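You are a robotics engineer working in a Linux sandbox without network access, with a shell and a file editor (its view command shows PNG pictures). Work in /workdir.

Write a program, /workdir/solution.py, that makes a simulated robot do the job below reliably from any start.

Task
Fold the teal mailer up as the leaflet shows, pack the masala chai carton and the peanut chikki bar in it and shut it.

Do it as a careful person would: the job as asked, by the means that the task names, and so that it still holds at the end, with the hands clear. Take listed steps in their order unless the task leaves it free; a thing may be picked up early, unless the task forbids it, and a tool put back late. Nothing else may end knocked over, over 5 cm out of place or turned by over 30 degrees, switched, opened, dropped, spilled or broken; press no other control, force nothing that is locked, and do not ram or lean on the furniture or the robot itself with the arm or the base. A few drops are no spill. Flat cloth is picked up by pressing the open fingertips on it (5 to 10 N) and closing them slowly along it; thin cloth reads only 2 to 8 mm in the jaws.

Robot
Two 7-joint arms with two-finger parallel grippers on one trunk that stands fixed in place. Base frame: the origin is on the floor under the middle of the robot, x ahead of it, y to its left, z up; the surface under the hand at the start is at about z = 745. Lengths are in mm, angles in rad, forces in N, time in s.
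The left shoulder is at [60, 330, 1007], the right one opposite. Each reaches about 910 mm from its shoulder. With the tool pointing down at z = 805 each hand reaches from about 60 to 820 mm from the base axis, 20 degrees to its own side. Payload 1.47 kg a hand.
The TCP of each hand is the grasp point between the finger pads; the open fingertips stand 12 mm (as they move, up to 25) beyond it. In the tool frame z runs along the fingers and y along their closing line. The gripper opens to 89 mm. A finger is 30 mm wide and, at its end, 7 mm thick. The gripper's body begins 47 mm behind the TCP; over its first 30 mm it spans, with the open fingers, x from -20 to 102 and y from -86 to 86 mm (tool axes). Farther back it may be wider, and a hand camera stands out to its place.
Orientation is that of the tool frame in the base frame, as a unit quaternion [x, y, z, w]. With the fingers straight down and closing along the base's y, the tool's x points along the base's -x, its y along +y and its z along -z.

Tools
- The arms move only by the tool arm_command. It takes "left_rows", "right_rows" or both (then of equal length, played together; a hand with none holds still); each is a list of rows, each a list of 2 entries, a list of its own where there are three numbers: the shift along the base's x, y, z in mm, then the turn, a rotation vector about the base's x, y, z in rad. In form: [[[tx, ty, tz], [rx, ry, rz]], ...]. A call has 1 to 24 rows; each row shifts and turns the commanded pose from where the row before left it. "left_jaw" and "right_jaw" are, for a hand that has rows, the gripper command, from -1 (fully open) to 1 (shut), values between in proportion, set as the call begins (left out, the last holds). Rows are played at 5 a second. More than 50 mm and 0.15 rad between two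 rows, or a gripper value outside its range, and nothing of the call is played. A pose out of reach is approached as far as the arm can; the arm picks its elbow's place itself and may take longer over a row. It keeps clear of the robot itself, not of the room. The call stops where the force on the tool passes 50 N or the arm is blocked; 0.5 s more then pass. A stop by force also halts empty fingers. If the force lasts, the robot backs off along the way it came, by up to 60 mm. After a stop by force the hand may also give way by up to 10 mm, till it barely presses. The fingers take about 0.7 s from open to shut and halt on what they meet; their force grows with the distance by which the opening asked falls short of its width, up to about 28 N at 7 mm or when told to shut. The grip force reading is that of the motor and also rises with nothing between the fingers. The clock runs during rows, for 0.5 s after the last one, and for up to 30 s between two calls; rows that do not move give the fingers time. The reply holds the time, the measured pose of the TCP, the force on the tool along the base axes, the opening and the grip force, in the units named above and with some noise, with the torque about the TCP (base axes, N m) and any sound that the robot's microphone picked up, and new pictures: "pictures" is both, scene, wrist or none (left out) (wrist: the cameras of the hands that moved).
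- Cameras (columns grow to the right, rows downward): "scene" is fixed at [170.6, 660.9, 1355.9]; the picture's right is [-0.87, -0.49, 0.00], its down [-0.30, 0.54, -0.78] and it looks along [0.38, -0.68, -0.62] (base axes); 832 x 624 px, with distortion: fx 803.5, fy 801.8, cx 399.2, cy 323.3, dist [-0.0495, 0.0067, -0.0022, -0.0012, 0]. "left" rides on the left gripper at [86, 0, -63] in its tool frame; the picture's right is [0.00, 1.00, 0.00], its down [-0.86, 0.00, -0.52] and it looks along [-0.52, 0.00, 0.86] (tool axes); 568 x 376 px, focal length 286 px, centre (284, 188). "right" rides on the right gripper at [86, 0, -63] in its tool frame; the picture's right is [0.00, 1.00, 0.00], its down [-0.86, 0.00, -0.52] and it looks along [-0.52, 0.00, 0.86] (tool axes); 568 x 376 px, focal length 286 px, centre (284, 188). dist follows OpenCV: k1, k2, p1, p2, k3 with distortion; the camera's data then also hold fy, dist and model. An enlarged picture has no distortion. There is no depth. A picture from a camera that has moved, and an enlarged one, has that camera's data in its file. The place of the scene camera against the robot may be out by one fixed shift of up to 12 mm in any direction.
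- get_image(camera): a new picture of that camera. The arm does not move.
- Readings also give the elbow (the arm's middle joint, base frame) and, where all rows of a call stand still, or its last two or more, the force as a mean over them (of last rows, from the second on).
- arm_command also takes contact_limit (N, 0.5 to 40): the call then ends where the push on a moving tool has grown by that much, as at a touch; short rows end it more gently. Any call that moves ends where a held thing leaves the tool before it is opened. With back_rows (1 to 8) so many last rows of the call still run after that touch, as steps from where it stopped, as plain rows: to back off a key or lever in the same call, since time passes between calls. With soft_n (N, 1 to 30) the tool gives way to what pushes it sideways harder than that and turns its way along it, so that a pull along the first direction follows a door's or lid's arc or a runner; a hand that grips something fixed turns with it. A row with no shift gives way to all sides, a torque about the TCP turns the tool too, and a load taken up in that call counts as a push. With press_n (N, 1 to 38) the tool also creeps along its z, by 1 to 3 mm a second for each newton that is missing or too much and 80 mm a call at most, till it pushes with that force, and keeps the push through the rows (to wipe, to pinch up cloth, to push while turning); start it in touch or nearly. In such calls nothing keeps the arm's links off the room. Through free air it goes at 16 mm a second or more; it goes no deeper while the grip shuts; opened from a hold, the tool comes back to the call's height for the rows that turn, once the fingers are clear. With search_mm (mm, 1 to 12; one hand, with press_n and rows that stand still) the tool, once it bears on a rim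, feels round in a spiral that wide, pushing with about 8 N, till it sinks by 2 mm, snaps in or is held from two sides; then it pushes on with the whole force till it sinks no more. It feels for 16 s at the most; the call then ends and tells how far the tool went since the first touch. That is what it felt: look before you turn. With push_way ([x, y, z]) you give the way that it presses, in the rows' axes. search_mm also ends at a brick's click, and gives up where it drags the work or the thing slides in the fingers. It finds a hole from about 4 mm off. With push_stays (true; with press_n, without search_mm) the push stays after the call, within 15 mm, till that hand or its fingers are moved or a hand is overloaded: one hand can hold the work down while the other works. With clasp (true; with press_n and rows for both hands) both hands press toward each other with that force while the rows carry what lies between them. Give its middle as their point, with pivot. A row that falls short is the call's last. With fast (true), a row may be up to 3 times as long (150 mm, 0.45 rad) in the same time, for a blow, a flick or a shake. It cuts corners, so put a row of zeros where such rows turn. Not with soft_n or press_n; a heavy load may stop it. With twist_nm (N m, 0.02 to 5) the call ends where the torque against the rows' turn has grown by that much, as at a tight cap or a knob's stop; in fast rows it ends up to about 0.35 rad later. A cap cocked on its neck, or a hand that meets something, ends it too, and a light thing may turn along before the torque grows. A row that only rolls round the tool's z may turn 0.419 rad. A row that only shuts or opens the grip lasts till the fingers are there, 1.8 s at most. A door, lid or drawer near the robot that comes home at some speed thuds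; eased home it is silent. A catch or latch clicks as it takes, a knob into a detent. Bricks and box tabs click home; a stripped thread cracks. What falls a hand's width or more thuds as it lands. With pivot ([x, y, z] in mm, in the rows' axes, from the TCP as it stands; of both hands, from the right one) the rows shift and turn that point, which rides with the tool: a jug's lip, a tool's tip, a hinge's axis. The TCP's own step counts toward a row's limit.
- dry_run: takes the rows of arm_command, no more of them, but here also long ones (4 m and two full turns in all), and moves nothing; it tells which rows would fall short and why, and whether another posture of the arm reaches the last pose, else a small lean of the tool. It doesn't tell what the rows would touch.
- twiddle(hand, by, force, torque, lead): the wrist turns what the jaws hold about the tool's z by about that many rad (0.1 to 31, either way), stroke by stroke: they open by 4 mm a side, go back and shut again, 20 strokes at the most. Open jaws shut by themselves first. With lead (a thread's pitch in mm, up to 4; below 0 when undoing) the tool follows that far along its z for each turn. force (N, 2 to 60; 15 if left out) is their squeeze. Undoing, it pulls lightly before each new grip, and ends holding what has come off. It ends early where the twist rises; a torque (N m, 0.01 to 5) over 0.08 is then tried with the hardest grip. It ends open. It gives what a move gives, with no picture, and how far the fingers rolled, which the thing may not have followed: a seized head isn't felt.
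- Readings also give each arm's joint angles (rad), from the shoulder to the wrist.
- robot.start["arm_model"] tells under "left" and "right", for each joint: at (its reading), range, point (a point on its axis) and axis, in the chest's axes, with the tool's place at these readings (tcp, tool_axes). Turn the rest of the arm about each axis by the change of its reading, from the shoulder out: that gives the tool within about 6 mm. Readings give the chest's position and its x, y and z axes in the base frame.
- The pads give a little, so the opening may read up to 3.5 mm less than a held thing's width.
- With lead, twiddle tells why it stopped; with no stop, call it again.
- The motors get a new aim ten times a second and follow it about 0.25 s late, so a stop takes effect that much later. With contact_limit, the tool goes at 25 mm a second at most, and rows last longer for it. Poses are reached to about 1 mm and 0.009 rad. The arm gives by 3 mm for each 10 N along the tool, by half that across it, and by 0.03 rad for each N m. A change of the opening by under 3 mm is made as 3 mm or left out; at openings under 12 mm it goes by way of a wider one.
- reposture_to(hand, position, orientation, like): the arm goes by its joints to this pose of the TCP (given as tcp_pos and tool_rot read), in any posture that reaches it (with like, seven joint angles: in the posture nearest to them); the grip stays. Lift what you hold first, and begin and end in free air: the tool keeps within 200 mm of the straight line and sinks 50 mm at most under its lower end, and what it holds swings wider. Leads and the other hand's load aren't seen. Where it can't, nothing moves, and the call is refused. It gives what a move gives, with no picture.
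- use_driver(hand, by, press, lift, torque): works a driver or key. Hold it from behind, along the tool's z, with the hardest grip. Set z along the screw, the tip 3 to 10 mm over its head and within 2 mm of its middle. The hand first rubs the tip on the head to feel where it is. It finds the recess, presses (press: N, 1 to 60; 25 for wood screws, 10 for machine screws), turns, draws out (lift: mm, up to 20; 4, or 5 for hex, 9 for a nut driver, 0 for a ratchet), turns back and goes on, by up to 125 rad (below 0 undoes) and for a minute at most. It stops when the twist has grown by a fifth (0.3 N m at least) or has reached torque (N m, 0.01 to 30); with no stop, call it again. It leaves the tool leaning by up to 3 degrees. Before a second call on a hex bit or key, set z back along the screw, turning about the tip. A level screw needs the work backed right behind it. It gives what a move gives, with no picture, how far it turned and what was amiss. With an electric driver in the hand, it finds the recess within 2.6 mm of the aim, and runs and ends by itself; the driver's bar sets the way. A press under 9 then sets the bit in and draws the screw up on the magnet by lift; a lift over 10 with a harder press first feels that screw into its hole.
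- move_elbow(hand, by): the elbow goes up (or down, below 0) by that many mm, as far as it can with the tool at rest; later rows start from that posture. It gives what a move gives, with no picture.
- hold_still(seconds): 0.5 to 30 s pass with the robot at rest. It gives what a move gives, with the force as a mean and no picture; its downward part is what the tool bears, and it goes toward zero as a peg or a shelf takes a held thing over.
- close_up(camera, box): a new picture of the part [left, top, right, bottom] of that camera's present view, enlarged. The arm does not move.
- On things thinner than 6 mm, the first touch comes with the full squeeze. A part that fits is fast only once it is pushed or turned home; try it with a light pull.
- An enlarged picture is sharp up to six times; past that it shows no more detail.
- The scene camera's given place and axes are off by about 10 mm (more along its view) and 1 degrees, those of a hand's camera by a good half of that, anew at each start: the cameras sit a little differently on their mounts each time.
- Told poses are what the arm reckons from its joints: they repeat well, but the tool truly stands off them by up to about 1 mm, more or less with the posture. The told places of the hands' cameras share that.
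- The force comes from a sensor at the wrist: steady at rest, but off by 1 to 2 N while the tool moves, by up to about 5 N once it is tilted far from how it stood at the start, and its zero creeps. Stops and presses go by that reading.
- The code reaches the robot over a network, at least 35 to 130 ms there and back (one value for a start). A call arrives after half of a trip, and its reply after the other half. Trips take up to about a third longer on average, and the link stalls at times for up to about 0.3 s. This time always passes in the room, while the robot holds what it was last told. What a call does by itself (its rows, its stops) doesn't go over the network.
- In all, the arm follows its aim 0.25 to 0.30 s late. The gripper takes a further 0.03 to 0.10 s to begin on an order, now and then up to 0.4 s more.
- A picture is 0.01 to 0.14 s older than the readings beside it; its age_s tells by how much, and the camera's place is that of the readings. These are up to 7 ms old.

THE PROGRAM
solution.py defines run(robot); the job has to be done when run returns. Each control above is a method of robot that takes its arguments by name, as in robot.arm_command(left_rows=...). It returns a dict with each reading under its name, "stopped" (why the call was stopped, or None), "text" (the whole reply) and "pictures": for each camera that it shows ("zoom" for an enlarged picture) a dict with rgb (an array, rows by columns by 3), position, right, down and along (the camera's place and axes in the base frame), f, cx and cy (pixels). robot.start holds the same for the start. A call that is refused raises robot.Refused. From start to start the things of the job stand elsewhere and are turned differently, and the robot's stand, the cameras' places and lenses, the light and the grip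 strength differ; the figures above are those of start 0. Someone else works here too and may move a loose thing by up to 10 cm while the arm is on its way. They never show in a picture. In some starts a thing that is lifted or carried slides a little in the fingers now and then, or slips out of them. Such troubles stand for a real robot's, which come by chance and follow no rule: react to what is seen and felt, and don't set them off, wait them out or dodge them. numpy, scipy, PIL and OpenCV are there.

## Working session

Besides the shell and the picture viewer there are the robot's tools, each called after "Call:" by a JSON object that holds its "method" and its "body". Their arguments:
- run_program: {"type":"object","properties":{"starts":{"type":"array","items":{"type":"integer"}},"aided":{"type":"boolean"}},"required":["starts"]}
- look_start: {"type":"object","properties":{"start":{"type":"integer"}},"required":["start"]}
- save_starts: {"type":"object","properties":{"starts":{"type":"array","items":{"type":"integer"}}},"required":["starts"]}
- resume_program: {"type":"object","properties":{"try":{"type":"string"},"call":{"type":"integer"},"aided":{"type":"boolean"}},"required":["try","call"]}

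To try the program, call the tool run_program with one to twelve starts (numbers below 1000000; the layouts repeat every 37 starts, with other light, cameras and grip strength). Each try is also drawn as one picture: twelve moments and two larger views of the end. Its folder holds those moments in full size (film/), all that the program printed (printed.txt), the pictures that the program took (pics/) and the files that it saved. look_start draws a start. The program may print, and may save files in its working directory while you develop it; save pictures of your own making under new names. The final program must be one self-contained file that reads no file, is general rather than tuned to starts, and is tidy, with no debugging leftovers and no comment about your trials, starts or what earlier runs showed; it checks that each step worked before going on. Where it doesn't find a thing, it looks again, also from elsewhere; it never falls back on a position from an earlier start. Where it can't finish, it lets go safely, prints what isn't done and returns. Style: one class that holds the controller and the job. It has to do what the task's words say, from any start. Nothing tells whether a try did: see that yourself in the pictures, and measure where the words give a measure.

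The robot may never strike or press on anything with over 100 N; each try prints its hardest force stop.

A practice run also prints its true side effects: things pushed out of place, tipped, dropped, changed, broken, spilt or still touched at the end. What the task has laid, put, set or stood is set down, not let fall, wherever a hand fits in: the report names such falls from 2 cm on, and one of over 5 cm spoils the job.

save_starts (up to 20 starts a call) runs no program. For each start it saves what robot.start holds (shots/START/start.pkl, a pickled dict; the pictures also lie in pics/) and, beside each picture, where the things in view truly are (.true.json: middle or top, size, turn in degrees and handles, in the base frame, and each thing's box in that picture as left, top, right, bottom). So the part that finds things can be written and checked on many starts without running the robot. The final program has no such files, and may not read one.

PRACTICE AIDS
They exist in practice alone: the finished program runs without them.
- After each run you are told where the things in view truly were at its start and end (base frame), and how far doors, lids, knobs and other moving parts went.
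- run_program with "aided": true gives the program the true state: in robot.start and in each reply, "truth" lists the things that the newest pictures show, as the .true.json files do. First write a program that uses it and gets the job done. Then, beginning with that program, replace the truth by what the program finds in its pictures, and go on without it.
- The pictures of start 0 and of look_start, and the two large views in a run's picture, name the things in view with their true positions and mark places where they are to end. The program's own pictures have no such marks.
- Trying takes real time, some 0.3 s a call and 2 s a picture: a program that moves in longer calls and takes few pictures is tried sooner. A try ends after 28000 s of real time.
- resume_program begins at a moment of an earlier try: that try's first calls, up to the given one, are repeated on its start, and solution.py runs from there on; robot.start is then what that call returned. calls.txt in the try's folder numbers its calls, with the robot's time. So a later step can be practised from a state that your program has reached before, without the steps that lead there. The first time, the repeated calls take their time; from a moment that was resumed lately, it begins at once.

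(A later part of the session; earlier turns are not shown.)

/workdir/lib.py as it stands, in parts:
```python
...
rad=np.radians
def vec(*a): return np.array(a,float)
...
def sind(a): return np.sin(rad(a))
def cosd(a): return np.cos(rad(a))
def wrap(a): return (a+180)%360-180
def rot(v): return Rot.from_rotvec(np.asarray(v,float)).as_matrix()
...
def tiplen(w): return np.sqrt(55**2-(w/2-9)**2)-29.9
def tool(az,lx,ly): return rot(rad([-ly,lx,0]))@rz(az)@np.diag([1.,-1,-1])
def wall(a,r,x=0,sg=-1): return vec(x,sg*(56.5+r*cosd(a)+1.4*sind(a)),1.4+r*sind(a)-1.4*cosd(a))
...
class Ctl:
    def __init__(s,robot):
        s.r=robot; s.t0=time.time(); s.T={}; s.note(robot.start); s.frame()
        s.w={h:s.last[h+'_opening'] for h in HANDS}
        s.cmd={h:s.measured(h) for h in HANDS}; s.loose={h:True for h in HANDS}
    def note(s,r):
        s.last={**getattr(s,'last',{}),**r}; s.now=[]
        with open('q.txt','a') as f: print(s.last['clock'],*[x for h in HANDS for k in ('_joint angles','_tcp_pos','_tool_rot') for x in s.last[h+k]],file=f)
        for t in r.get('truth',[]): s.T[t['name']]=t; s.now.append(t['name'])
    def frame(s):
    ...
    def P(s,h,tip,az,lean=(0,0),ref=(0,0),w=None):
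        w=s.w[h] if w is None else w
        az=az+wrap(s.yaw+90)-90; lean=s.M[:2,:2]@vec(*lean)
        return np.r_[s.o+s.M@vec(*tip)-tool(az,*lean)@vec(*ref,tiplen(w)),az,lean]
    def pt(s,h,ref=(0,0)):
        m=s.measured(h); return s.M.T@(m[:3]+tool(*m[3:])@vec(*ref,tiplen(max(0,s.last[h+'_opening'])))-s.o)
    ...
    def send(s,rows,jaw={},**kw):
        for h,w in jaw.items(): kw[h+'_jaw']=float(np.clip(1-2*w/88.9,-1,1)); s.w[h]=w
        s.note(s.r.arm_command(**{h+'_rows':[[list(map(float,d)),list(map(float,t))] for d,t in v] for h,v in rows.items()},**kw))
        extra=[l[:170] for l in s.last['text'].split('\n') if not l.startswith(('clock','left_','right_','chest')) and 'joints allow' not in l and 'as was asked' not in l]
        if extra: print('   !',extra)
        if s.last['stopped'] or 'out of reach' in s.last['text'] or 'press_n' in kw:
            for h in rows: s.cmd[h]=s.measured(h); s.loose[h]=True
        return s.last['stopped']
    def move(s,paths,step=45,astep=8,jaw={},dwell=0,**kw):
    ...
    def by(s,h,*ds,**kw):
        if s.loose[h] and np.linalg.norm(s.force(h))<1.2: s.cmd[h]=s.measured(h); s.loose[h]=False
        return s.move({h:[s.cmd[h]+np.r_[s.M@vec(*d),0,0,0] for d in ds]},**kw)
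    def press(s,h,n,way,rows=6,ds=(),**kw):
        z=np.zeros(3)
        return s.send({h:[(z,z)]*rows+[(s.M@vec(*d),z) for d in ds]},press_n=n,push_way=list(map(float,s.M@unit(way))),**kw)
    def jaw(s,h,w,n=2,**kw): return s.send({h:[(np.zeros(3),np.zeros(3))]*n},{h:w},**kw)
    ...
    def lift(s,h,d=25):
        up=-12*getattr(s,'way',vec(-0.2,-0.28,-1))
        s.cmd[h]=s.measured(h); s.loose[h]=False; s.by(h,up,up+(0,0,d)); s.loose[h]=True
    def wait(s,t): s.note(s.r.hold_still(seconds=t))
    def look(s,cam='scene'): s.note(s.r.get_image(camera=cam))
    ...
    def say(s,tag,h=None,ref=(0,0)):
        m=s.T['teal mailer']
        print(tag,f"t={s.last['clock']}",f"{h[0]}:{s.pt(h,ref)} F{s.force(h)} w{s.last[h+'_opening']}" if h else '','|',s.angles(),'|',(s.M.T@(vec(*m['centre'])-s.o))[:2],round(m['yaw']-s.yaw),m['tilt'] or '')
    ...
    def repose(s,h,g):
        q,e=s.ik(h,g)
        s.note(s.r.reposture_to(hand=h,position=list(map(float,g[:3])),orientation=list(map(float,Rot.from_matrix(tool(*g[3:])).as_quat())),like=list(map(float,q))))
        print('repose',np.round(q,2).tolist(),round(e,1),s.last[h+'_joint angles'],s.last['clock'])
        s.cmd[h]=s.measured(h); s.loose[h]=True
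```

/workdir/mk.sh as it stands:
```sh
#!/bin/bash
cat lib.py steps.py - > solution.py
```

```bash
cd /workdir && cat top.py | head -40; python3 top.py 5 6 9 10 14 27; cat geo.py | head -40
```

```text
import pickle,json,sys,numpy as np,cv2
from PIL import Image
def proj(p,P):
    Q=P-np.array(p['position']); z=Q@np.array(p['along']); x=Q@np.array(p['right'])/z; y=Q@np.array(p['down'])/z
    r2=x*x+y*y
    if 'dist' in p and p['dist'] is not None:
        k1,k2,p1,p2,k3=p['dist']; g=1+k1*r2+k2*r2**2+k3*r2**3
        x,y=x*g+2*p1*x*y+p2*(r2+2*x*x),y*g+p1*(r2+2*y*y)+2*p2*x*y
    u=x*p['f']+p['cx']; v=y*p.get('fy',p['f'])+p['cy']
    h,w=p['rgb'].shape[:2]
    return u,v,(z>50)&(u>0)&(v>0)&(u<w-1)&(v<h-1)&(r2<2.5)
def top(s,step=4):
    st=pickle.load(open(f'shots/{s}/start.pkl','rb'))
    Y,X=np.meshgrid(np.arange(750,-750,-step),np.arange(1150,150,-step))
    P=np.stack([X,Y,X*0+746.],-1); im=np.zeros(X.shape+(3,),np.uint8)
    for c in ['left','right','scene']:
        p=st['pictures'][c]; u,v,ok=proj(p,P)
        w=cv2.remap(p['rgb'],u.astype('f'),v.astype('f'),cv2.INTER_LINEAR); im[ok]=w[ok]
    th={}
    for c in ['scene','left','right']:
        for t in json.load(open(f'shots/{s}/pics/000_{c}.true.json'))['things']: th[t['name']]=t
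    def px(q): return (int((750-q[1])/step),int((1150-q[0])/step))
    def box(t,col,lo=None):
        a=np.radians(t['yaw']); R=np.array([[np.cos(a),-np.sin(a)],[np.sin(a),np.cos(a)]]); sx,sy=np.array(t['size'][:2])/2
        pts=lo if lo is not None else [(-sx,-sy),(sx,-sy),(sx,sy),(-sx,sy)]
        cv2.polylines(im,[np.array([px(t['centre'][:2]+R@q) for q in np.array(pts,float)])],True,col,1)
    for n,t in th.items():
        if n=='teal mailer': box(t,(255,255,255),[(-142,-119),(142,-119),(142,-56),(226,-56),(226,56),(142,56),(135,205),(76,285),(-76,285),(-135,205),(-142,56),(-226,56),(-226,-56),(-142,-56)])
        elif 'teal mailer' not in n and 'yaw' in t and 'size' in t: box(t,(0,255,255))
    for q in ([500,0],): cv2.drawMarker(im,px(q),(255,0,255),cv2.MARKER_CROSS,10)
    cv2.putText(im,str(s),(5,20),0,0.7,(255,255,0),2)
    return im
if __name__=='__main__':
    ss=list(map(int,sys.argv[1:])); ims=[top(s) for s in ss]
    while len(ims)%5: ims.append(ims[0]*0)
    Image.fromarray(np.vstack([np.hstack(ims[i:i+5]) for i in range(0,len(ims),5)])).save('v/a.png')
import json,numpy as np,collections
acc=collections.defaultdict(list)
for s in range(37):
    th={}
    for c in ['scene','left','right']:
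        for t in json.load(open(f'shots/{s}/pics/000_{c}.true.json'))['things']:
            th[t['name']]=t
    m=th['teal mailer']; c=np.array(m['centre'][:2]); a=np.radians(m['yaw'])
    # refine yaw from walls
    if 'teal mailer left inner wall' in th and 'teal mailer right inner wall' in th:
        d=np.array(th['teal mailer right inner wall']['handles'][0][:2])-np.array(th['teal mailer left inner wall']['handles'][0][:2]); a=np.arctan2(d[1],d[0])
    else: continue
    R=np.array([[np.cos(a),np.sin(a)],[-np.sin(a),np.cos(a)]])
    for n,t in th.items():
        if 'moves' in t:
            acc[n].append(np.r_[R@(np.array(t['pivot'][:2])-c),t['pivot'][2],R@(np.array(t['centre'][:2])-c),R@(np.array(t.get('handles',[t['centre']])[0][:2])-c),R@np.array(t['axis'][:2]),t['shut_open']])
for n,v in sorted(acc.items()): print(n,len(v),np.round(np.mean(v,0),1))
```

View /workdir/v/a.png

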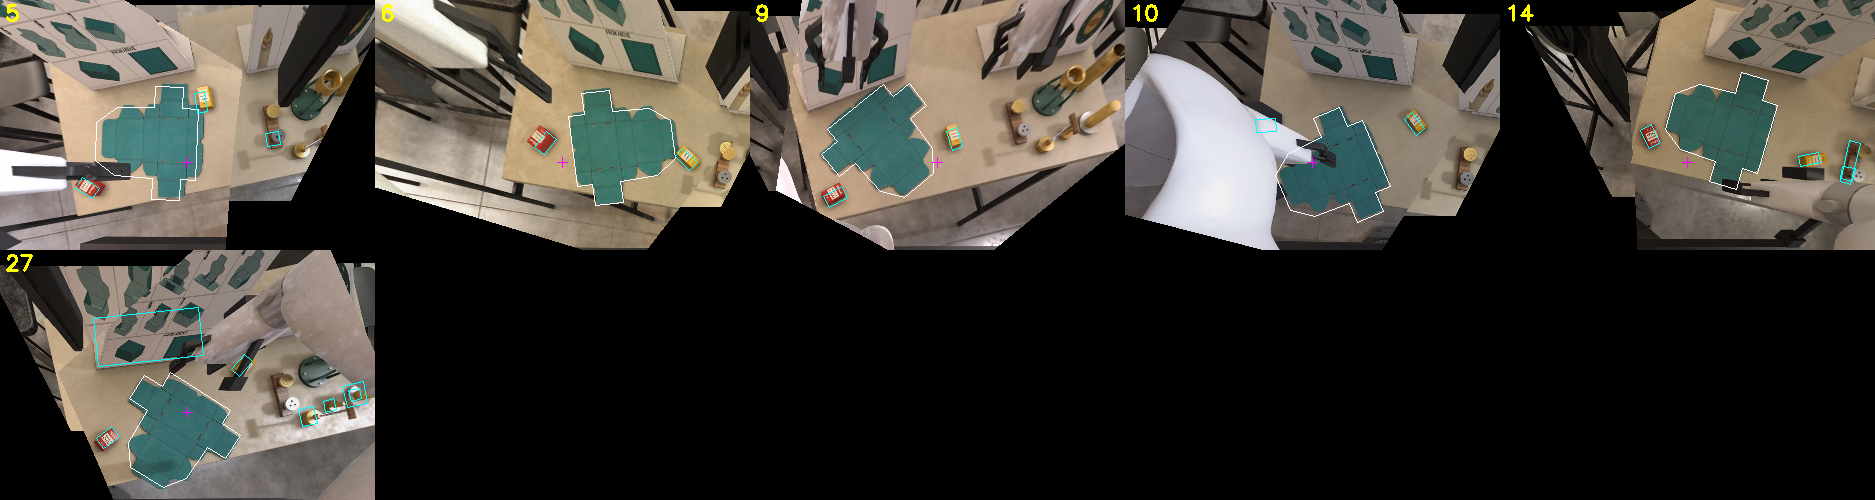

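```bash
cd /workdir && python3 - <<'EOF'
s=open('lib.py').read()
s=s.replace("""        if extra: print('   !',extra)
""","""        if extra: print('   !',extra)
        if 'would meet' in s.last['text']: raise RuntimeError('guard')
""")
open('lib.py','w').write(s)
EOF
cat > steps.py <<'EOF'
HAND={1:R,-1:L}
def S(c,g,tip,az,lean=(0,0),ref=(0,0),w=None):
    return c.P(HAND[g],(tip[0]*g,tip[1],tip[2]),az if g>0 else 180-az,(lean[0]*g,lean[1]),(ref[0],ref[1]*g),w)
def path(c,g,*ws,w=None,**kw):
    if w is not None: kw['jaw']={HAND[g]:w}
    return c.move({HAND[g]:[S(c,g,*x,w=w) for x in ws]},**kw)
def hold(c,g,xy,az,lean,ref=(0,0),via=(),n=30):
    path(c,g,*via,((*xy,6),az,lean,ref),w=0); c.hold(HAND[g],n)
def catch(c,g,e,d,az,ref,N,arc,w):
    h=HAND[g]; m=vec(g,1,1); d=vec(*d,0); e=vec(*e,0)
    path(c,g,(e-6*d+[0,0,25],az,(0,0),ref),(e-6*d+[0,0,2],az,(0,0),ref),w=w)
    c.press(h,4,(0,0,-1),7); c.say('table',h,ref)
    c.press(h,N,d*m+[0,0,-0.05],7); c.say('edge',h,ref)
    c.press(h,N,d*m,0,np.diff(arc,axis=0)*m); c.say('up',h,ref)
HEEL=(-14.7,0); TOE=(14.7,0)
def front(c,g):
    h,o=HAND[g],HAND[-g]
    c.repose(o,S(c,-g,(200,0,250),180)); c.repose(h,S(c,g,(150,-100,250),260))
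    hold(c,-g,(5,38),180,(30,0),HEEL,[((30,38,100),180,(30,0))],34); c.look(o); c.frame()
    catch(c,g,(0,-119.5),(0,1),270,HEEL,12,[wall(a,63) for a in [0,3,9,16,24,32]],40)
    path(c,g,*[(wall(a,r),270,(0,-np.interp(a,[40,100,145],[0,20,10])),HEEL) for a,r in [(42,60),(55,57),(70,54),(90,53),(110,53),(125,53),(143,53)]])
    c.press(h,15,(0,0.5,-0.866),24); c.say('press',h,HEEL)
    path(c,g,*[(wall(a,53),270,(0,-8),HEEL) for a in (125,100,70)],((0,-110,100),270),((130,-40,130),270)); c.say('rel',h,HEEL)
def back(c,g):
    h,o=HAND[g],HAND[-g]; ref=TOE
    c.lift(o,5); hold(c,-g,(-20,-3),180,(30,0),HEEL,[((-20,-3,20),180,(30,0),HEEL)],30)
    path(c,g,((103,220,80),250.3,(0,0),ref),w=16); c.look(h); c.frame()
    catch(c,g,(103,215.1),(-0.337,-0.941),250.3,ref,6,[wall(a,158.6,0,1) for a in [0,3,9,16,23,30,36]],16)
    c.wait(1); c.by(h,(5*g,45,-10)); c.say('rel',h,ref)
    path(c,g,((108,228,30),270,(25,0),ref),w=0)
    path(c,g,*[(wall(a,r,103,1)-[0,0,dz],270,(l,0),ref) for a,r,dz,l in [(16,157,18,25),(25,156,20,25),(35,155,20,27),(45,155,20,30),(60,156,20,30),(75,157,22,30),(90,132,0,30)]],step=25,dwell=10); c.say('90',h,ref)
    path(c,g,((103,110,125),270,(30,0),ref),((108,185,90),270,(30,0),ref)); c.say('rel',h,ref)
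def back2(c,g):
    h,o=HAND[g],HAND[-g]; ref=TOE
    c.lift(o,20)
    hold(c,-g,(138,5),90,(25,0),(0,4),[((150,-5,70),180,(30,0)),((138,5,70),90,(25,0))],25); c.look(o); c.frame(); c.say('hold',o)
    path(c,g,((103,140,112),270,(30,0),ref),*[(wall(a,r,x,1),270,(32,0),ref) for a,r,x in [(75,132,103),(90,130,100),(105,128,100),(120,120,92),(130,100,76),(141,85,70)]],step=25); c.say('140',h,ref)
    c.press(h,8,(0,-0.5,-0.866),24); c.say('press',h,ref)
    path(c,g,*[(wall(a,r,x,1),270,(32,0),ref) for a,r,x in [(130,100,80),(118,122,95),(100,128,100),(85,130,103),(68,130,108)]],((200,110,130),270,(32,0)),((200,0,130),270,(20,0)),step=25,pictures='scene'); c.say('rel',h,ref)
def ear(c,g,e):
    def at(phi,z,lean,rho=32):
        u=vec(cosd(phi),-e*sind(phi),0); n=vec(-sind(phi),-e*cosd(phi),0)
        return (vec(90,e*(56.5+0.15*z),z)+rho*u-n*(14.7*abs(n[1])+6*abs(n[0])+1.4),270,(lean,0))
    big=45 if e>0 else 10
    p=at(-22,20,big)
    path(c,g,((185,e*40,90),270,(big,0)),((175,p[0][1],60),270,(big,0)),p,at(15,22,big),at(45,26,big*0.75),at(70,28,big*0.4),at(95,26,5),at(120,20,0),at(140,14,0),at(160,12,0),w=0,step=25,dwell=15); c.say('ear',HAND[g])
    path(c,g,at(140,14,0),at(120,20,0),at(95,26,0),at(80,26,0),((125,e*10,90),270),step=25); c.say('rel',HAND[g])
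EOF
./mk.sh <<'EOF'
def run(robot):
    c=Ctl(robot); front(c,1); back(c,1); back2(c,1)
EOF
```

```text
(no output)
```

Call:
{"method": "run_program", "body": {"starts": [11], "aided": true}}

```text
start 11: the program ran to its end; ended at 72 s after 33 calls; force stops 1, the hardest at 50 N; side effects: gift box left side is still touched; picture: runs/030_start11/film.png
truly, at the start (base frame, mm): teal mailer middle [475.0, -18.0, 746.0], turned -109.0 degrees; masala chai carton middle [479.0, 277.0, 755.0], turned -63.0 degrees; teal mailer inside top [479.0, -19.0, 748.0], turned -109.0 degrees; peanut chikki bar middle [570.0, -272.0, 753.0], turned -136.0 degrees; teal mailer right lid wing middle [606.0, -174.0, 746.0], turned to 0.0 degrees (shut 90.0, open 0.0); teal mailer right back ear middle [519.0, -154.0, 746.0], turned to 0.0 degrees (shut 90.0, open 0.0); teal mailer right inner wall middle [412.0, -201.0, 746.0], turned to 0.0 degrees (shut 90.0, open 0.0); teal mailer right wall top middle [423.0, -169.0, 746.0], turned to 0.0 degrees (shut 90.0, open 0.0); teal mailer right outer wall middle [434.0, -136.0, 746.0], turned to -0.0 degrees (shut 90.0, open 0.0); teal mailer lid middle [640.0, -74.0, 746.0], turned to -0.0 degrees (shut 90.0, open 0.0); brass sev die middle [458.0, -519.0, 767.0], turned -13.0 degrees; teal mailer back wall middle [558.0, -46.0, 746.0], turned to -0.0 degrees (shut 90.0, open 0.0); teal mailer left front ear middle [430.0, 119.0, 746.0], turned to -0.0 degrees (shut 90.0, open 0.0); teal mailer tuck flap middle [718.0, -101.0, 746.0], turned to -0.0 degrees (shut 90.0, open 0.0); die rest middle [414.0, -509.0, 755.0], turned -103.0 degrees; steel gathiya die middle [369.0, -498.0, 767.0], turned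 -13.0 degrees
truly, at the end (base frame, mm): teal mailer middle [477.0, -18.0, 746.0], turned -108.0 degrees; masala chai carton middle [479.0, 277.0, 755.0], turned -63.0 degrees; teal mailer inside top [481.0, -20.0, 748.0], turned -108.0 degrees; peanut chikki bar middle [570.0, -272.0, 753.0], turned -136.0 degrees; teal mailer left wall top middle [527.0, 133.0, 746.0], turned to 0.4 degrees (shut 90.0, open 0.0); teal mailer left outer wall middle [516.0, 100.0, 746.0], turned to -0.0 degrees (shut 90.0, open 0.0); teal mailer left inner wall middle [538.0, 166.0, 747.0], turned to -0.0 degrees (shut 90.0, open 0.0); teal mailer left back ear middle [595.0, 64.0, 748.0], turned to 0.1 degrees (shut 90.0, open 0.0); teal mailer left front ear middle [431.0, 118.0, 747.0], turned to -0.0 degrees (shut 90.0, open 0.0); teal mailer right inner wall middle [416.0, -203.0, 747.0], turned to -0.0 degrees (shut 90.0, open 0.0); teal mailer right wall top middle [427.0, -170.0, 747.0], turned to -0.0 degrees (shut 90.0, open 0.0); teal mailer back wall middle [561.0, -46.0, 749.0], turned to 3.7 degrees (shut 90.0, open 0.0); teal mailer right outer wall middle [438.0, -137.0, 747.0], turned to 0.0 degrees (shut 90.0, open 0.0); teal mailer front wall middle [394.0, 9.0, 747.0], turned to 0.1 degrees (shut 90.0, open 0.0); teal mailer left lid wing middle [676.0, 27.0, 754.0], turned to -0.1 degrees (shut 90.0, open 0.0); teal mailer right front ear middle [359.0, -100.0, 747.0], turned to 0.0 degrees (shut 90.0, open 0.0)
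truly, parts that move: teal mailer right lid wing turns from 90 (shut) to 0 (open) degrees: 0 at the start, 0 to 0.8 on the way, 0.8 at the end; teal mailer right back ear turns from 90 (shut) to 0 (open) degrees: 0 at the start, 0 to 0 on the way, 0 at the end; teal mailer right inner wall turns from 90 (shut) to 0 (open) degrees: 0 at the start, 0 to 0 on the way, -0 at the end; teal mailer right wall top turns from 90 (shut) to 0 (open) degrees: 0 at the start, 0 to 0 on the way, -0 at the end; teal mailer right outer wall turns from 90 (shut) to 0 (open) degrees: -0 at the start, -0 to -0 on the way, 0 at the end; teal mailer lid turns from 90 (shut) to 0 (open) degrees: -0 at the start, -0.5 to -0 on the way, -0.5 at the end; teal mailer back wall turns from 90 (shut) to 0 (open) degrees: -0 at the start, -0 to 3.7 on the way, 3.7 at the end; teal mailer left front ear turns from 90 (shut) to 0 (open) degrees: -0 at the start, -0 to -0 on the way, -0 at the end
2, -1.583] 2.0
repose [0.64, -0.47, 0.0, 2.37, 0.0, 1.24, -2.0] 0.0 [0.644, -0.473, 0.0, 2.374, -0.005, 1.237, -1.99] 4.4
table t=12.8 r:[  -0.1 -125.1    0.1] F[ 0.5 -0.6  3.2] w40.4 |  | [0.3 0.4] 0 
edge t=14.8 r:[  -1.1 -118.9    0.2] F[  1.6 -11.7   8.1] w40.8 |  | [0.3 0.4] 0 
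   ! ['stops so far: 1, the hardest at 50 N', 'stopped in row 5 (left hand): the force on the tool passed its limit at 50 N (the readings are from after the stop); the commanded pose is now the measured one']
up t=16.3 r:[  -0.  -113.8   15.7] F[-0.1  1.2  1.7] w40.4 |  | [-0.3  2.3] 1 
   ! ['stops so far: 1, the hardest at 50 N']
   ! ['stops so far: 1, the hardest at 50 N']
press t=23.8 r:[-3.  -1.2  8.2] F[ 1.3 -8.4 11. ] w40.4 |  | [-0.   4.5] 1 
   ! ['stops so far: 1, the hardest at 50 N']
rel t=26.4 r:[133.4 -22.7 123.3] F[ 0.3  0.3 -0.1] w40.0 |  | [0.6 2.6] 1 
   ! ['stops so far: 1, the hardest at 50 N']
   ! ['stops so far: 1, the hardest at 50 N']
   ! ['stops so far: 1, the hardest at 50 N']
   ! ['stops so far: 1, the hardest at 50 N']
   ! ['stops so far: 1, the hardest at 50 N']
   ! ['stops so far: 1, the hardest at 50 N']
table t=36.2 r:[104.9 221.2   0.1] F[ 1.2 -1.   4.4] w16.3 |  | [-0.  -0.2] 0 
   ! ['stops so far: 1, the hardest at 50 N']
edge t=38.2 r:[103.7 216.3   0.2] F[1.  5.  2.5] w16.1 |  | [-0.  -0.2] 0 
   ! ['stops so far: 1, the hardest at 50 N']
up t=40.0 r:[104.6 189.5  90.1] F[ 0.7  0.2 -0.6] w16.1 | B=3 rw=1 | [-0.  -0.2] 0 
   ! ['stops so far: 1, the hardest at 50 N']
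rel t=42.5 r:[109.5 235.2  81.1] F[-0.1 -0.6 -0.4] w16.1 | B=3 rw=1 | [-0.  -0.2] 0 
   ! ['stops so far: 1, the hardest at 50 N']
   ! ['stops so far: 1, the hardest at 50 N']
90 t=49.1 r:[103.2  58.4 133.6] F[-0.3 -0.1 -0.1] w0.0 | B=3 rw=1 | [-0.  -0.2] 0 
   ! ['stops so far: 1, the hardest at 50 N']
rel t=50.6 r:[108.7 185.3  89.6] F[ 0.3 -0.2 -0.6] w0.0 | B=3 rw=1 | [-0.  -0.2] 0 
   ! ['stops so far: 1, the hardest at 50 N']
   ! ['stops so far: 1, the hardest at 50 N']
   ! ['stops so far: 1, the hardest at 50 N']
hold t=58.3 l:[-133.9    4.     2.7] F[ 0.8 -3.6 27.3] w0.0 | B=4 rw=1 | [-0.4  0. ] 0 
   ! ['stops so far: 1, the hardest at 50 N']
140 t=62.0 r:[70.1 -8.7 55.7] F[-0.   0.1 -0.5] w0.0 | B=4 | [-0.4  0. ] 0 
   ! ['stops so far: 1, the hardest at 50 N']
press t=67.4 r:[ 70.4 -37.7   4.2] F[3.  2.1 7.4] w0.0 | B=4 | [-0.4  0. ] 0 
   ! ['stops so far: 1, the hardest at 50 N']
rel t=72.3 r:[199.6 -17.1 126.5] F[ 0.2  0.1 -0.3] w0.0 | B=4 | [-0.4  0. ] 0
```

```bash
cd /workdir && python3 - <<'EOF'
s=open('lib.py').read()
s=s.replace("('clock','left_','right_','chest')","('clock','left_','right_','chest','stops so far')")
open('lib.py','w').write(s)
s=open('steps.py').read()
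a=s.index('def catch('); b=s.index('def back2(')
new='''HEEL=(-14.7,0); TOE=(14.7,0)
def front(c,g):
    h,o=HAND[g],HAND[-g]; ln=(0,-30)
    c.repose(o,S(c,-g,(200,0,250),180)); c.repose(h,S(c,g,(150,-100,250),260))
    c.move({o:[S(c,-g,(30,38,100),180,(30,0),HEEL,0),S(c,-g,(5,38,6),180,(30,0),HEEL,0)],h:[S(c,g,(25,-128,60),270,ln,HEEL,0)]},jaw={o:0,h:0})
    c.press(o,8,(0,0,-1),6); c.say('down',o,HEEL)
    for _ in range(4):
        path(c,g,((25,-128,20),270,ln,HEEL))
        hit=path(c,g,((25,-128,-10),270,ln,HEEL),step=3,contact_limit=3); c.say('probe',h,HEEL)
        z=c.pt(h,HEEL)[2]; path(c,g,((25,-128,28),270,ln,HEEL))
        d=33+np.clip(z*1.73,0,26) if hit else 25
        k=int(d//15)+1; c.press(o,8,(0,0,-1),0,[(0,-d/k,0)]*k); c.say('drag',o,HEEL); c.look(o); c.frame()
        if z<13: break
    c.hold(o,26); c.look(o); c.frame(); c.say('hold',o,HEEL)
    dn=vec(0,0.5,-0.866)
    path(c,g,((25,-128,25),270,ln,HEEL),((25,-128,-26),270,ln,HEEL),((25,-108,-26),270,ln,HEEL),*[(wall(a,63,25)+dn*b,270,ln,HEEL) for a,b in [(0,23),(8,22),(16,20),(28,18),(42,16),(60,13)]],step=25); c.say('up',h,HEEL)
    path(c,g,*[(wall(a,r,25),270,(0,-l),HEEL) for a,r,l in [(75,51,28),(90,52,25),(110,53,20),(125,53,15),(143,53,10)]]); c.say('143',h,HEEL)
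    c.press(h,15,(0,0.5,-0.866),24); c.say('press',h,HEEL)
    path(c,g,*[(wall(a,53,25),270,(0,-8),HEEL) for a in (125,100,70)],((25,-110,100),270),((130,-40,130),270),pictures='scene'); c.say('rel',h,HEEL)
def grip(c,g,x=45,z=24):
    h=HAND[g]
    path(c,g,((x+30,-30,85),180,(30,0)),((x+25,-61,80),180,(30,0)),((x,-59,z),180,(30,0)),w=36)
    path(c,g,((x,-56.5,z),180,(30,0)),w=0,dwell=3,pictures='wrist'); c.say('grip',h); c.frame()
def swing(c,g,tip,R3,az=180,lean=(30,0)):
    h=HAND[g]; p=S(c,g,tip,az,lean); Q=c.M@R3@c.M.T@tool(*p[3:])
    up=-Q[:,2]; n=np.hypot(*up[:2]); ln=up[:2]/max(n,1e-9)*np.degrees(np.arctan2(n,up[2]))
    x=rot(rad([-ln[1],ln[0],0])).T@Q[:,0]; a=np.degrees(np.arctan2(x[1],x[0]))
    return np.r_[c.o+c.M@(vec(*tip)*[g,1,1])-Q@[0,0,tiplen(c.w[h])],p[3]+wrap(a-p[3]),ln]
def back(c,g):
    h,o=HAND[g],HAND[-g]; ref=TOE
    c.lift(o,30); grip(c,-g)
    hold(c,g,(70,85),270,(25,0),(0,-4),[((110,60,110),270,(25,0)),((70,85,50),270,(25,0))],22); c.look(o); c.frame(); c.say('hold',h)
    def at(t):
        l=0.75*t
        return swing(c,-g,(45,56.5-113*cosd(t)+22.6*sind(l),1.4+113*sind(t)+22.6*cosd(l)),rot([-rad(l),0,0]))
    c.move({o:[at(t) for t in (0,10,20,30,40,50)]},dwell=15,pictures='both'); c.say('raised',o)
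    c.lift(h,60); c.say('free',o)
    path(c,g,((190,100,100),270,(25,0)))
    c.move({o:[at(t) for t in (40,30,20,10,0)]},pictures='both'); c.say('low',o)
    c.jaw(o,36); path(c,-g,((70,-59,80),180,(30,0)))
    c.look(o); c.frame(); c.say('rel',o)
'''
open('steps.py','w').write(s[:a]+new+s[b:])
EOF
./mk.sh <<'EOF'
def run(robot):
    c=Ctl(robot); front(c,1); back(c,1)
EOF
```

```text
(no output)
```

Call:
{"method": "run_program", "body": {"starts": [11], "aided": true}}

```text
start 11: the program ran to its end; ended at 47 s after 28 calls; force stops 4, the hardest at 67 N; side effects: none; picture: runs/031_start11/film.png
truly, at the start (base frame, mm): teal mailer middle [475.0, -18.0, 746.0], turned -109.0 degrees; masala chai carton middle [479.0, 277.0, 755.0], turned -63.0 degrees; teal mailer inside top [479.0, -19.0, 748.0], turned -109.0 degrees; peanut chikki bar middle [570.0, -272.0, 753.0], turned -136.0 degrees; teal mailer right lid wing middle [606.0, -174.0, 746.0], turned to 0.0 degrees (shut 90.0, open 0.0); teal mailer right back ear middle [519.0, -154.0, 746.0], turned to 0.0 degrees (shut 90.0, open 0.0); teal mailer right inner wall middle [412.0, -201.0, 746.0], turned to 0.0 degrees (shut 90.0, open 0.0); teal mailer right wall top middle [423.0, -169.0, 746.0], turned to 0.0 degrees (shut 90.0, open 0.0); teal mailer right outer wall middle [434.0, -136.0, 746.0], turned to -0.0 degrees (shut 90.0, open 0.0); teal mailer lid middle [640.0, -74.0, 746.0], turned to -0.0 degrees (shut 90.0, open 0.0); brass sev die middle [458.0, -519.0, 767.0], turned -13.0 degrees; teal mailer back wall middle [558.0, -46.0, 746.0], turned to -0.0 degrees (shut 90.0, open 0.0); teal mailer left front ear middle [430.0, 119.0, 746.0], turned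 to -0.0 degrees (shut 90.0, open 0.0); teal mailer tuck flap middle [718.0, -101.0, 746.0], turned to -0.0 degrees (shut 90.0, open 0.0); die rest middle [414.0, -509.0, 755.0], turned -103.0 degrees; steel gathiya die middle [369.0, -498.0, 767.0], turned -13.0 degrees
truly, at the end (base frame, mm): teal mailer middle [443.0, -23.0, 747.0], turned -103.0 degrees; masala chai carton middle [479.0, 277.0, 755.0], turned -63.0 degrees; teal mailer inside top [447.0, -24.0, 748.0], turned -103.0 degrees; peanut chikki bar middle [570.0, -272.0, 753.0], turned -136.0 degrees; teal mailer left front ear middle [398.0, 105.0, 773.0], turned to -16.2 degrees (shut 90.0, open 0.0); teal mailer front wall middle [378.0, -7.0, 776.0], turned to 70.7 degrees (shut 90.0, open 0.0); teal mailer left outer wall middle [472.0, 99.0, 747.0], turned to 0.4 degrees (shut 90.0, open 0.0); teal mailer left wall top middle [480.0, 133.0, 747.0], turned to 0.0 degrees (shut 90.0, open 0.0); teal mailer right back ear middle [500.0, -155.0, 747.0], turned to 0.0 degrees (shut 90.0, open 0.0); teal mailer right inner wall middle [398.0, -212.0, 747.0], turned to 0.0 degrees (shut 90.0, open 0.0); teal mailer left inner wall middle [488.0, 166.0, 747.0], turned to 0.0 degrees (shut 90.0, open 0.0); teal mailer right wall top middle [406.0, -178.0, 747.0], turned to 0.0 degrees (shut 90.0, open 0.0); teal mailer right lid wing middle [588.0, -166.0, 747.0], turned to 0.0 degrees (shut 90.0, open 0.0); teal mailer right outer wall middle [414.0, -144.0, 747.0], turned to 0.0 degrees (shut 90.0, open 0.0); teal mailer left back ear middle [554.0, 69.0, 747.0], turned to 0.2 degrees (shut 90.0, open 0.0); teal mailer back wall middle [529.0, -43.0, 747.0], turned to -0.1 degrees (shut 90.0, open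 0.0)
truly, parts that move: teal mailer right lid wing turns from 90 (shut) to 0 (open) degrees: 0 at the start, 0 to 0 on the way, 0 at the end; teal mailer right back ear turns from 90 (shut) to 0 (open) degrees: 0 at the start, 0 to 0 on the way, 0 at the end; teal mailer right inner wall turns from 90 (shut) to 0 (open) degrees: 0 at the start, 0 to 0 on the way, 0 at the end; teal mailer right wall top turns from 90 (shut) to 0 (open) degrees: 0 at the start, 0 to 0 on the way, 0 at the end; teal mailer right outer wall turns from 90 (shut) to 0 (open) degrees: -0 at the start, -0 to 0.1 on the way, 0 at the end; teal mailer lid turns from 90 (shut) to 0 (open) degrees: -0 at the start, -0 to 0.1 on the way, 0.1 at the end; teal mailer back wall turns from 90 (shut) to 0 (open) degrees: -0 at the start, -0.2 to -0 on the way, -0.1 at the end; teal mailer left front ear turns from 90 (shut) to 0 (open) degrees: -0 at the start, -56.8 to -0 on the way, -16.2 at the end
repose [0.32, 0.09, 0.0, 1.81, 0.0, 1.23, -1.58] 0.0 [0.319, 0.093, 0.0, 1.815, 0.003, 1.232, -1.583] 2.0
repose [0.64, -0.47, 0.0, 2.37, 0.0, 1.24, -2.0] 0.0 [0.648, -0.473, -0.005, 2.375, -0.003, 1.239, -1.993] 4.6
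down t=8.7 l:[-4.7 38.5  2.4] F[-1.  -3.9  8.9] w0.0 |  | [0.3 0.4] 0 
probe t=11.1 r:[  24.7 -128.6   10.1] F[ 0.2 -0.6  0. ] w0.0 |  | [0.3 0.4] 0 
drag t=13.3 l:[-5.4 -8.1  2.6] F[-0.6  1.4  8.2] w0.0 |  | [  0.3 -33.4] 1 
hold t=15.6 l:[-5.8 25.5  2.1] F[-1.3 -1.8 28.2] w0.0 |  | [-0.5  0.3] 0 
up t=18.6 r:[ 25.1 -83.4  43.4] F[-0.4 -2.7 -3.2] w0.0 | F=58 | [-0.5  0.3] 0 
143 t=20.2 r:[ 24.6 -16.9  37. ] F[ 2.6 -6.8  4.2] w0.0 | F=138 lfe=-6 rfe=-6 | [-0.5  0.3] 0 
press t=25.6 r:[23.4 -8.3 25.3] F[ 3.6 -9.3  9.8] w0.0 | F=155 lfe=-57 rfe=-57 | [-0.8  1.2] 0 
rel t=27.9 r:[131.5 -22.9 124.6] F[ 0.3 -0.1  0. ] w0.0 | F=87 lfe=-25 rfe=-25 | [-0.8  1.2] 0 
   ! ['stopped in row 6 (left hand): the force on the tool passed its limit at 57 N (the readings are from after the stop); the commanded pose is now the measured one']
   ! ['stopped in row 2 (left hand): the force on the tool passed its limit at 60 N (the readings are from after the stop); the commanded pose is now the measured one']
grip t=31.7 l:[-54.6 -51.5  56.4] F[-0.1 -1.1  1.2] w24.0 | F=73 lfe=-18 rfe=-19 | [12.5  5.6] 4 
hold t=38.1 r:[66.6 85.3  3.2] F[ 1.7 -0.8 23. ] w0.0 | F=73 lfe=-19 | [-0.5  0.1] 0 
   ! ['stopped in row 2 (left hand): the force on the tool passed its limit at 62 N (the readings are from after the stop); the commanded pose is now the measured one']
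raised t=39.2 l:[-68.8 -43.   57.3] F[-0.6 -0.8  0.2] w23.6 | F=75 lfe=-19 | [2.2 1.8] 1 
free t=41.2 l:[-68.9 -42.7  58. ] F[-0.4 -1.1  0.2] w26.8 | F=75 lfe=-19 | [2.2 1.8] 1 
   ! ['stopped in row 8 (left hand): the force on the tool passed its limit at 67 N (the readings are from after the stop); the commanded pose is now the measured one']
low t=44.7 l:[-41.9 -48.   53.9] F[ 0.1 -1.3 -0.7] w28.1 | F=70 lfe=-16 | [2.4 0.8] 0 
rel t=46.9 l:[-74.  -55.5  81. ] F[ 0.1 -0.9  0.4] w36.0 | F=71 lfe=-16 | [0.1 0.1] 0
```

```bash
cd /workdir && cat runs/031_start11/calls.txt; ls runs/031_start11/pics
```

```text
1 2.0 s reposture_to
2 4.6 s reposture_to
3 7.0 s arm_command
4 8.7 s arm_command
5 9.5 s arm_command
6 11.1 s arm_command
7 11.9 s arm_command
8 13.3 s arm_command
9 13.3 s get_image
10 15.6 s arm_command
11 15.6 s get_image
12 18.6 s arm_command
13 20.2 s arm_command
14 25.6 s arm_command
15 27.9 s arm_command
16 29.1 s arm_command
17 30.8 s arm_command
18 31.7 s arm_command
19 36.0 s arm_command
20 38.1 s arm_command
21 38.2 s get_image
22 39.2 s arm_command
23 41.2 s arm_command
24 42.4 s arm_command
25 44.7 s arm_command
26 45.9 s arm_command
27 46.9 s arm_command
28 46.9 s get_image
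000_left.json
000_left.png
000_right.json
000_right.png
000_scene.json
000_scene.png
011_left.json
011_left.png
013_left.json
013_left.png
019_scene.json
019_scene.png
022_left.json
022_left.png
026_left.json
026_left.png
027_left.json
027_left.png
027_scene.json
027_scene.png
030_left.json
030_left.png
030_scene.json
030_scene.png
033_left.json
033_left.png
```

View /workdir/runs/031_start11/film.png

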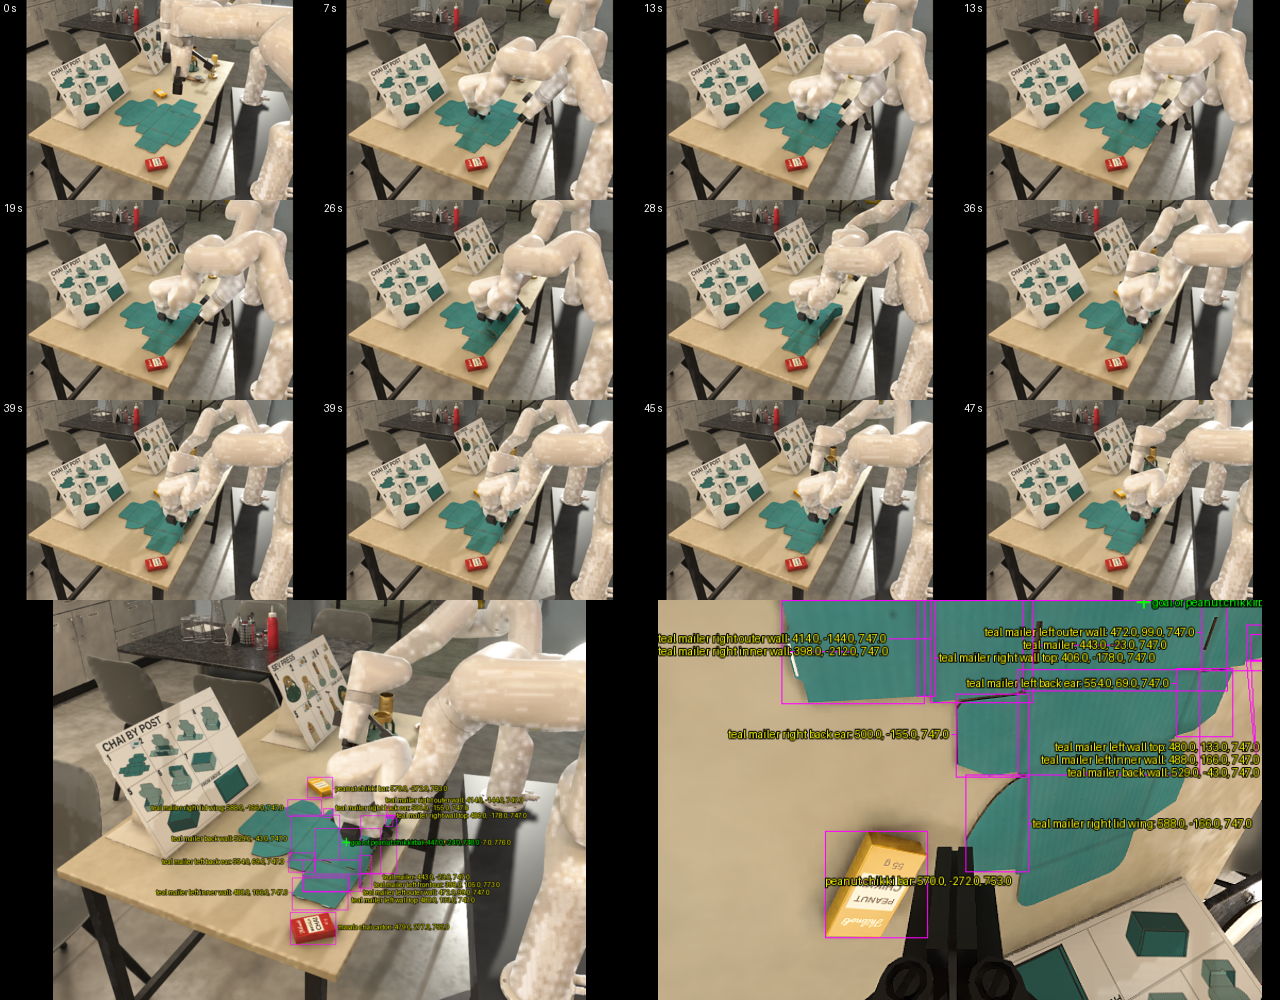

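```bash
cd /workdir && python3 - <<'EOF'
s=open('steps.py').read()
s=s.replace("""    c.press(h,15,(0,0.5,-0.866),24); c.say('press',h,HEEL)
    path(c,g,*[(wall(a,53,25)""","""def front2(c,g):
    h,o=HAND[g],HAND[-g]
    path(c,g,(wall(150,53,25),270,(0,-10),HEEL),dwell=22); c.say('press',h,HEEL)
    path(c,g,*[(wall(a,53,25)""")
s=s.replace("path(c,g,((x+30,-30,85),180,(30,0)),((x+25,-61,80),180,(30,0)),((x,-59,z),180,(30,0)),w=36)","path(c,g,((x+30,-30,85),180,(30,0)),*[((x+30,-61,80),180,(30,0))]*4,((x,-59,z),180,(30,0)),w=40,dwell=1)")
open('steps.py','w').write(s)
EOF
./mk.sh <<'EOF'
def run(robot):
    c=Ctl(robot); c.w={L:0,R:0}; c.look(L); c.frame(); c.loose={L:False,R:False}; c.cmd[R]=S(c,1,wall(143,53,25),270,(0,-10),HEEL); front2(c,1); back(c,1)
EOF
python3 - <<'EOF'
s=open('/workdir/lib.py').read()
s=s.replace("s.r=robot; s.t0=time.time(); s.T={}; s.note(robot.start); s.frame()","s.r=robot; s.t0=time.time(); s.T={}; s.note(robot.start); s.look(); s.frame()")
open('/workdir/lib.py','w').write(s)
EOF
tail -2 solution.py > /tmp/r.py; ./mk.sh < /tmp/r.py
```

```text
(no output)
```

Call:
{"method": "resume_program", "body": {"try": "031_start11", "call": 13, "aided": true}}

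```text
start 11: the program ran to its end; ended at 51 s after 17 calls; force stops 0; side effects: none; picture: runs/032_start11/film.png
truly, at the start (base frame, mm): teal mailer middle [475.0, -18.0, 746.0], turned -109.0 degrees; masala chai carton middle [479.0, 277.0, 755.0], turned -63.0 degrees; teal mailer inside top [479.0, -19.0, 748.0], turned -109.0 degrees; peanut chikki bar middle [570.0, -272.0, 753.0], turned -136.0 degrees; teal mailer right lid wing middle [606.0, -174.0, 746.0], turned to 0.0 degrees (shut 90.0, open 0.0); teal mailer right back ear middle [519.0, -154.0, 746.0], turned to 0.0 degrees (shut 90.0, open 0.0); teal mailer right inner wall middle [412.0, -201.0, 746.0], turned to 0.0 degrees (shut 90.0, open 0.0); teal mailer right wall top middle [423.0, -169.0, 746.0], turned to 0.0 degrees (shut 90.0, open 0.0); teal mailer right outer wall middle [434.0, -136.0, 746.0], turned to -0.0 degrees (shut 90.0, open 0.0); teal mailer lid middle [640.0, -74.0, 746.0], turned to -0.0 degrees (shut 90.0, open 0.0); brass sev die middle [458.0, -519.0, 767.0], turned -13.0 degrees; teal mailer back wall middle [558.0, -46.0, 746.0], turned to -0.0 degrees (shut 90.0, open 0.0); teal mailer left front ear middle [430.0, 119.0, 746.0], turned to -0.0 degrees (shut 90.0, open 0.0); teal mailer tuck flap middle [718.0, -101.0, 746.0], turned to -0.0 degrees (shut 90.0, open 0.0); die rest middle [414.0, -509.0, 755.0], turned -103.0 degrees; steel gathiya die middle [369.0, -498.0, 767.0], turned -13.0 degrees
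truly, at the end (base frame, mm): teal mailer middle [447.0, -5.0, 766.0], turned -108.0 degrees; masala chai carton middle [479.0, 277.0, 755.0], turned -63.0 degrees; teal mailer inside top [451.0, -6.0, 766.0], turned -108.0 degrees; peanut chikki bar middle [570.0, -272.0, 753.0], turned -136.0 degrees; teal mailer left front ear middle [433.0, 120.0, 815.0], turned to -8.5 degrees (shut 90.0, open 0.0); teal mailer front wall middle [401.0, 10.0, 815.0], turned to 80.7 degrees (shut 90.0, open 0.0); teal mailer left outer wall middle [485.0, 114.0, 766.0], turned to 0.4 degrees (shut 90.0, open 0.0); teal mailer left wall top middle [496.0, 147.0, 766.0], turned to -0.0 degrees (shut 90.0, open 0.0); teal mailer right inner wall middle [387.0, -190.0, 766.0], turned to 0.0 degrees (shut 90.0, open 0.0); teal mailer right wall top middle [398.0, -157.0, 766.0], turned to 0.0 degrees (shut 90.0, open 0.0); teal mailer right back ear middle [491.0, -140.0, 747.0], turned to 0.2 degrees (shut 90.0, open 0.0); teal mailer left inner wall middle [506.0, 180.0, 766.0], turned to -0.0 degrees (shut 90.0, open 0.0); teal mailer right outer wall middle [408.0, -124.0, 766.0], turned to 0.0 degrees (shut 90.0, open 0.0); teal mailer right lid wing middle [578.0, -158.0, 747.0], turned to 0.3 degrees (shut 90.0, open 0.0); teal mailer left back ear middle [561.0, 79.0, 747.0], turned to 0.4 degrees (shut 90.0, open 0.0); teal mailer right front ear middle [353.0, -89.0, 817.0], turned to -39.2 degrees (shut 90.0, open 0.0)
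truly, parts that move: teal mailer right lid wing turns from 90 (shut) to 0 (open) degrees: 0 at the start, 0 to 0.3 on the way, 0.3 at the end; teal mailer right back ear turns from 90 (shut) to 0 (open) degrees: 0 at the start, 0 to 0.2 on the way, 0.2 at the end; teal mailer right inner wall turns from 90 (shut) to 0 (open) degrees: 0 at the start, 0 to 0 on the way, 0 at the end; teal mailer right wall top turns from 90 (shut) to 0 (open) degrees: 0 at the start, 0 to 0 on the way, 0 at the end; teal mailer right outer wall turns from 90 (shut) to 0 (open) degrees: -0 at the start, -0.5 to 1.2 on the way, 0 at the end; teal mailer lid turns from 90 (shut) to 0 (open) degrees: -0 at the start, -0 to 0.4 on the way, 0.4 at the end; teal mailer back wall turns from 90 (shut) to 0 (open) degrees: -0 at the start, -0 to 47.6 on the way, 19.3 at the end; teal mailer left front ear turns from 90 (shut) to 0 (open) degrees: -0 at the start, -23.5 to -0 on the way, -8.5 at the end
press t=25.6 r:[ 25.2 -13.8  32.4] F[ 2.7 -7.2  5.6] w0.0 | F=145 lfe=-24 rfe=-24 | [-0.5  0.4] 0 
rel t=28.5 r:[129.3 -26.  130.6] F[ 0.6  0.4 -0.3] w0.0 | F=83 lfe=-8 rfe=-8 | [-0.5  0.4] 0 
grip t=33.7 l:[-44.4 -55.6  24.3] F[-0.4 -1.3 -0.1] w2.9 | F=90 lfe=-8 rfe=-8 | [-0.8  1.4] 0 
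hold t=38.9 r:[67.6 84.9  3.2] F[-0.4 -2.  23.6] w0.0 | F=89 lfe=-8 rfe=-8 | [-0.1 -0. ] 0 
raised t=43.8 l:[-45.4  -3.6 104.1] F[-0.5 -3.6 -4.6] w3.1 | B=48 F=79 lfe=-8 rfe=-50 rO=1 | [-1.1 19.6] -1 48
free t=45.1 l:[-45.4  -1.7 106.2] F[-1.5 -1.   0.7] w2.9 | B=30 F=90 lfe=-8 rfe=-81 | [-1.3 30. ] 0 38
low t=48.3 l:[-44.8 -56.4  24.6] F[-0.4 -0.9  0.5] w2.9 | B=20 F=89 lfe=-8 rfe=-39 | [0.6 1.2] 0 1
rel t=50.5 l:[-68.1 -60.1  80.4] F[ 0.1 -0.9  0.6] w36.0 | F=81 lfe=-8 rfe=-39 | [-0.1 -0.3] 0 19
```

```bash
cd /workdir && cat runs/032_start11/calls.txt | tail -18; python3 - <<'EOF'
s=open('steps.py').read()
a=s.index('def back(c'); b=s.index('def back2(')
new='''def back(c,g):
    h,o=HAND[g],HAND[-g]; ref=TOE
    hold(c,g,(70,88),110,(25,0),(0,4),[((110,60,110),200,(25,0)),((70,88,50),110,(25,0))],22); c.look(o); c.frame(); c.say('hold',h)
    def at(t):
        l=0.72*t
        return swing(c,-g,(45,56.5-113*cosd(t)+22.6*sind(l),1.4+113*sind(t)+22.6*cosd(l)),rot([-rad(l),0,0]))
    c.move({o:[at(t) for t in (0,10,20,30,40,50,60)]},dwell=20); c.say('raised',o)
    c.move({o:[at(t) for t in (50,40,30)]}); c.say('30',o)
    c.lift(h,10); path(c,g,((170,110,80),110,(25,0)),((200,150,100),190,(25,0)),((170,220,100),270,(25,0)))
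    c.move({o:[at(t) for t in (20,10,0)]},pictures='both'); c.say('low',o)
    c.jaw(o,30); path(c,-g,((75,-54,80),180,(30,0)),((85,-52,115),180,(30,0)),((40,-5,110),180,(30,0)))
    path(c,-g,((-20,-5,35),180,(30,0),HEEL),w=0); c.say('rel',o)
    path(c,-g,((-20,-5,6),180,(30,0),HEEL),step=8); c.hold(o,25); c.look(o); c.frame(); c.say('hold',o,HEEL)
    path(c,g,((108,228,50),270,(25,0),ref),((100,225,15),270,(25,0),ref))
    path(c,g,*[(wall(a,r,103-dz*0.47,1)-[0,0,dz],270,(l,0),ref) for a,r,dz,l in [(20,158,40,25),(27,157,36,25),(35,156,32,27),(45,156,27,30),(60,156,22,30),(75,157,22,30)]],(wall(88,132,100,1),270,(30,0),ref),step=25,dwell=10,pictures='scene'); c.say('88',h,ref)
    path(c,g,((103,110,125),270,(30,0),ref),((108,185,90),270,(30,0),ref)); c.say('rel',h,ref)
'''
open('steps.py','w').write(s[:a]+new+s[b:])
EOF
./mk.sh <<'EOF'
def run(robot):
    c=Ctl(robot); c.w={L:0,R:0}; c.look(L); c.frame(); back(c,1); back2(c,1)
EOF
```

```text
13 20.2 s arm_command
14 20.3 s get_image
15 20.4 s get_image
16 25.6 s arm_command
17 28.5 s arm_command
18 29.7 s arm_command
19 32.3 s arm_command
20 33.7 s arm_command
21 36.7 s arm_command
22 38.9 s arm_command
23 39.0 s get_image
24 43.8 s arm_command
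25 45.1 s arm_command
26 46.7 s arm_command
27 48.3 s arm_command
28 49.5 s arm_command
29 50.5 s arm_command
30 50.6 s get_image
```

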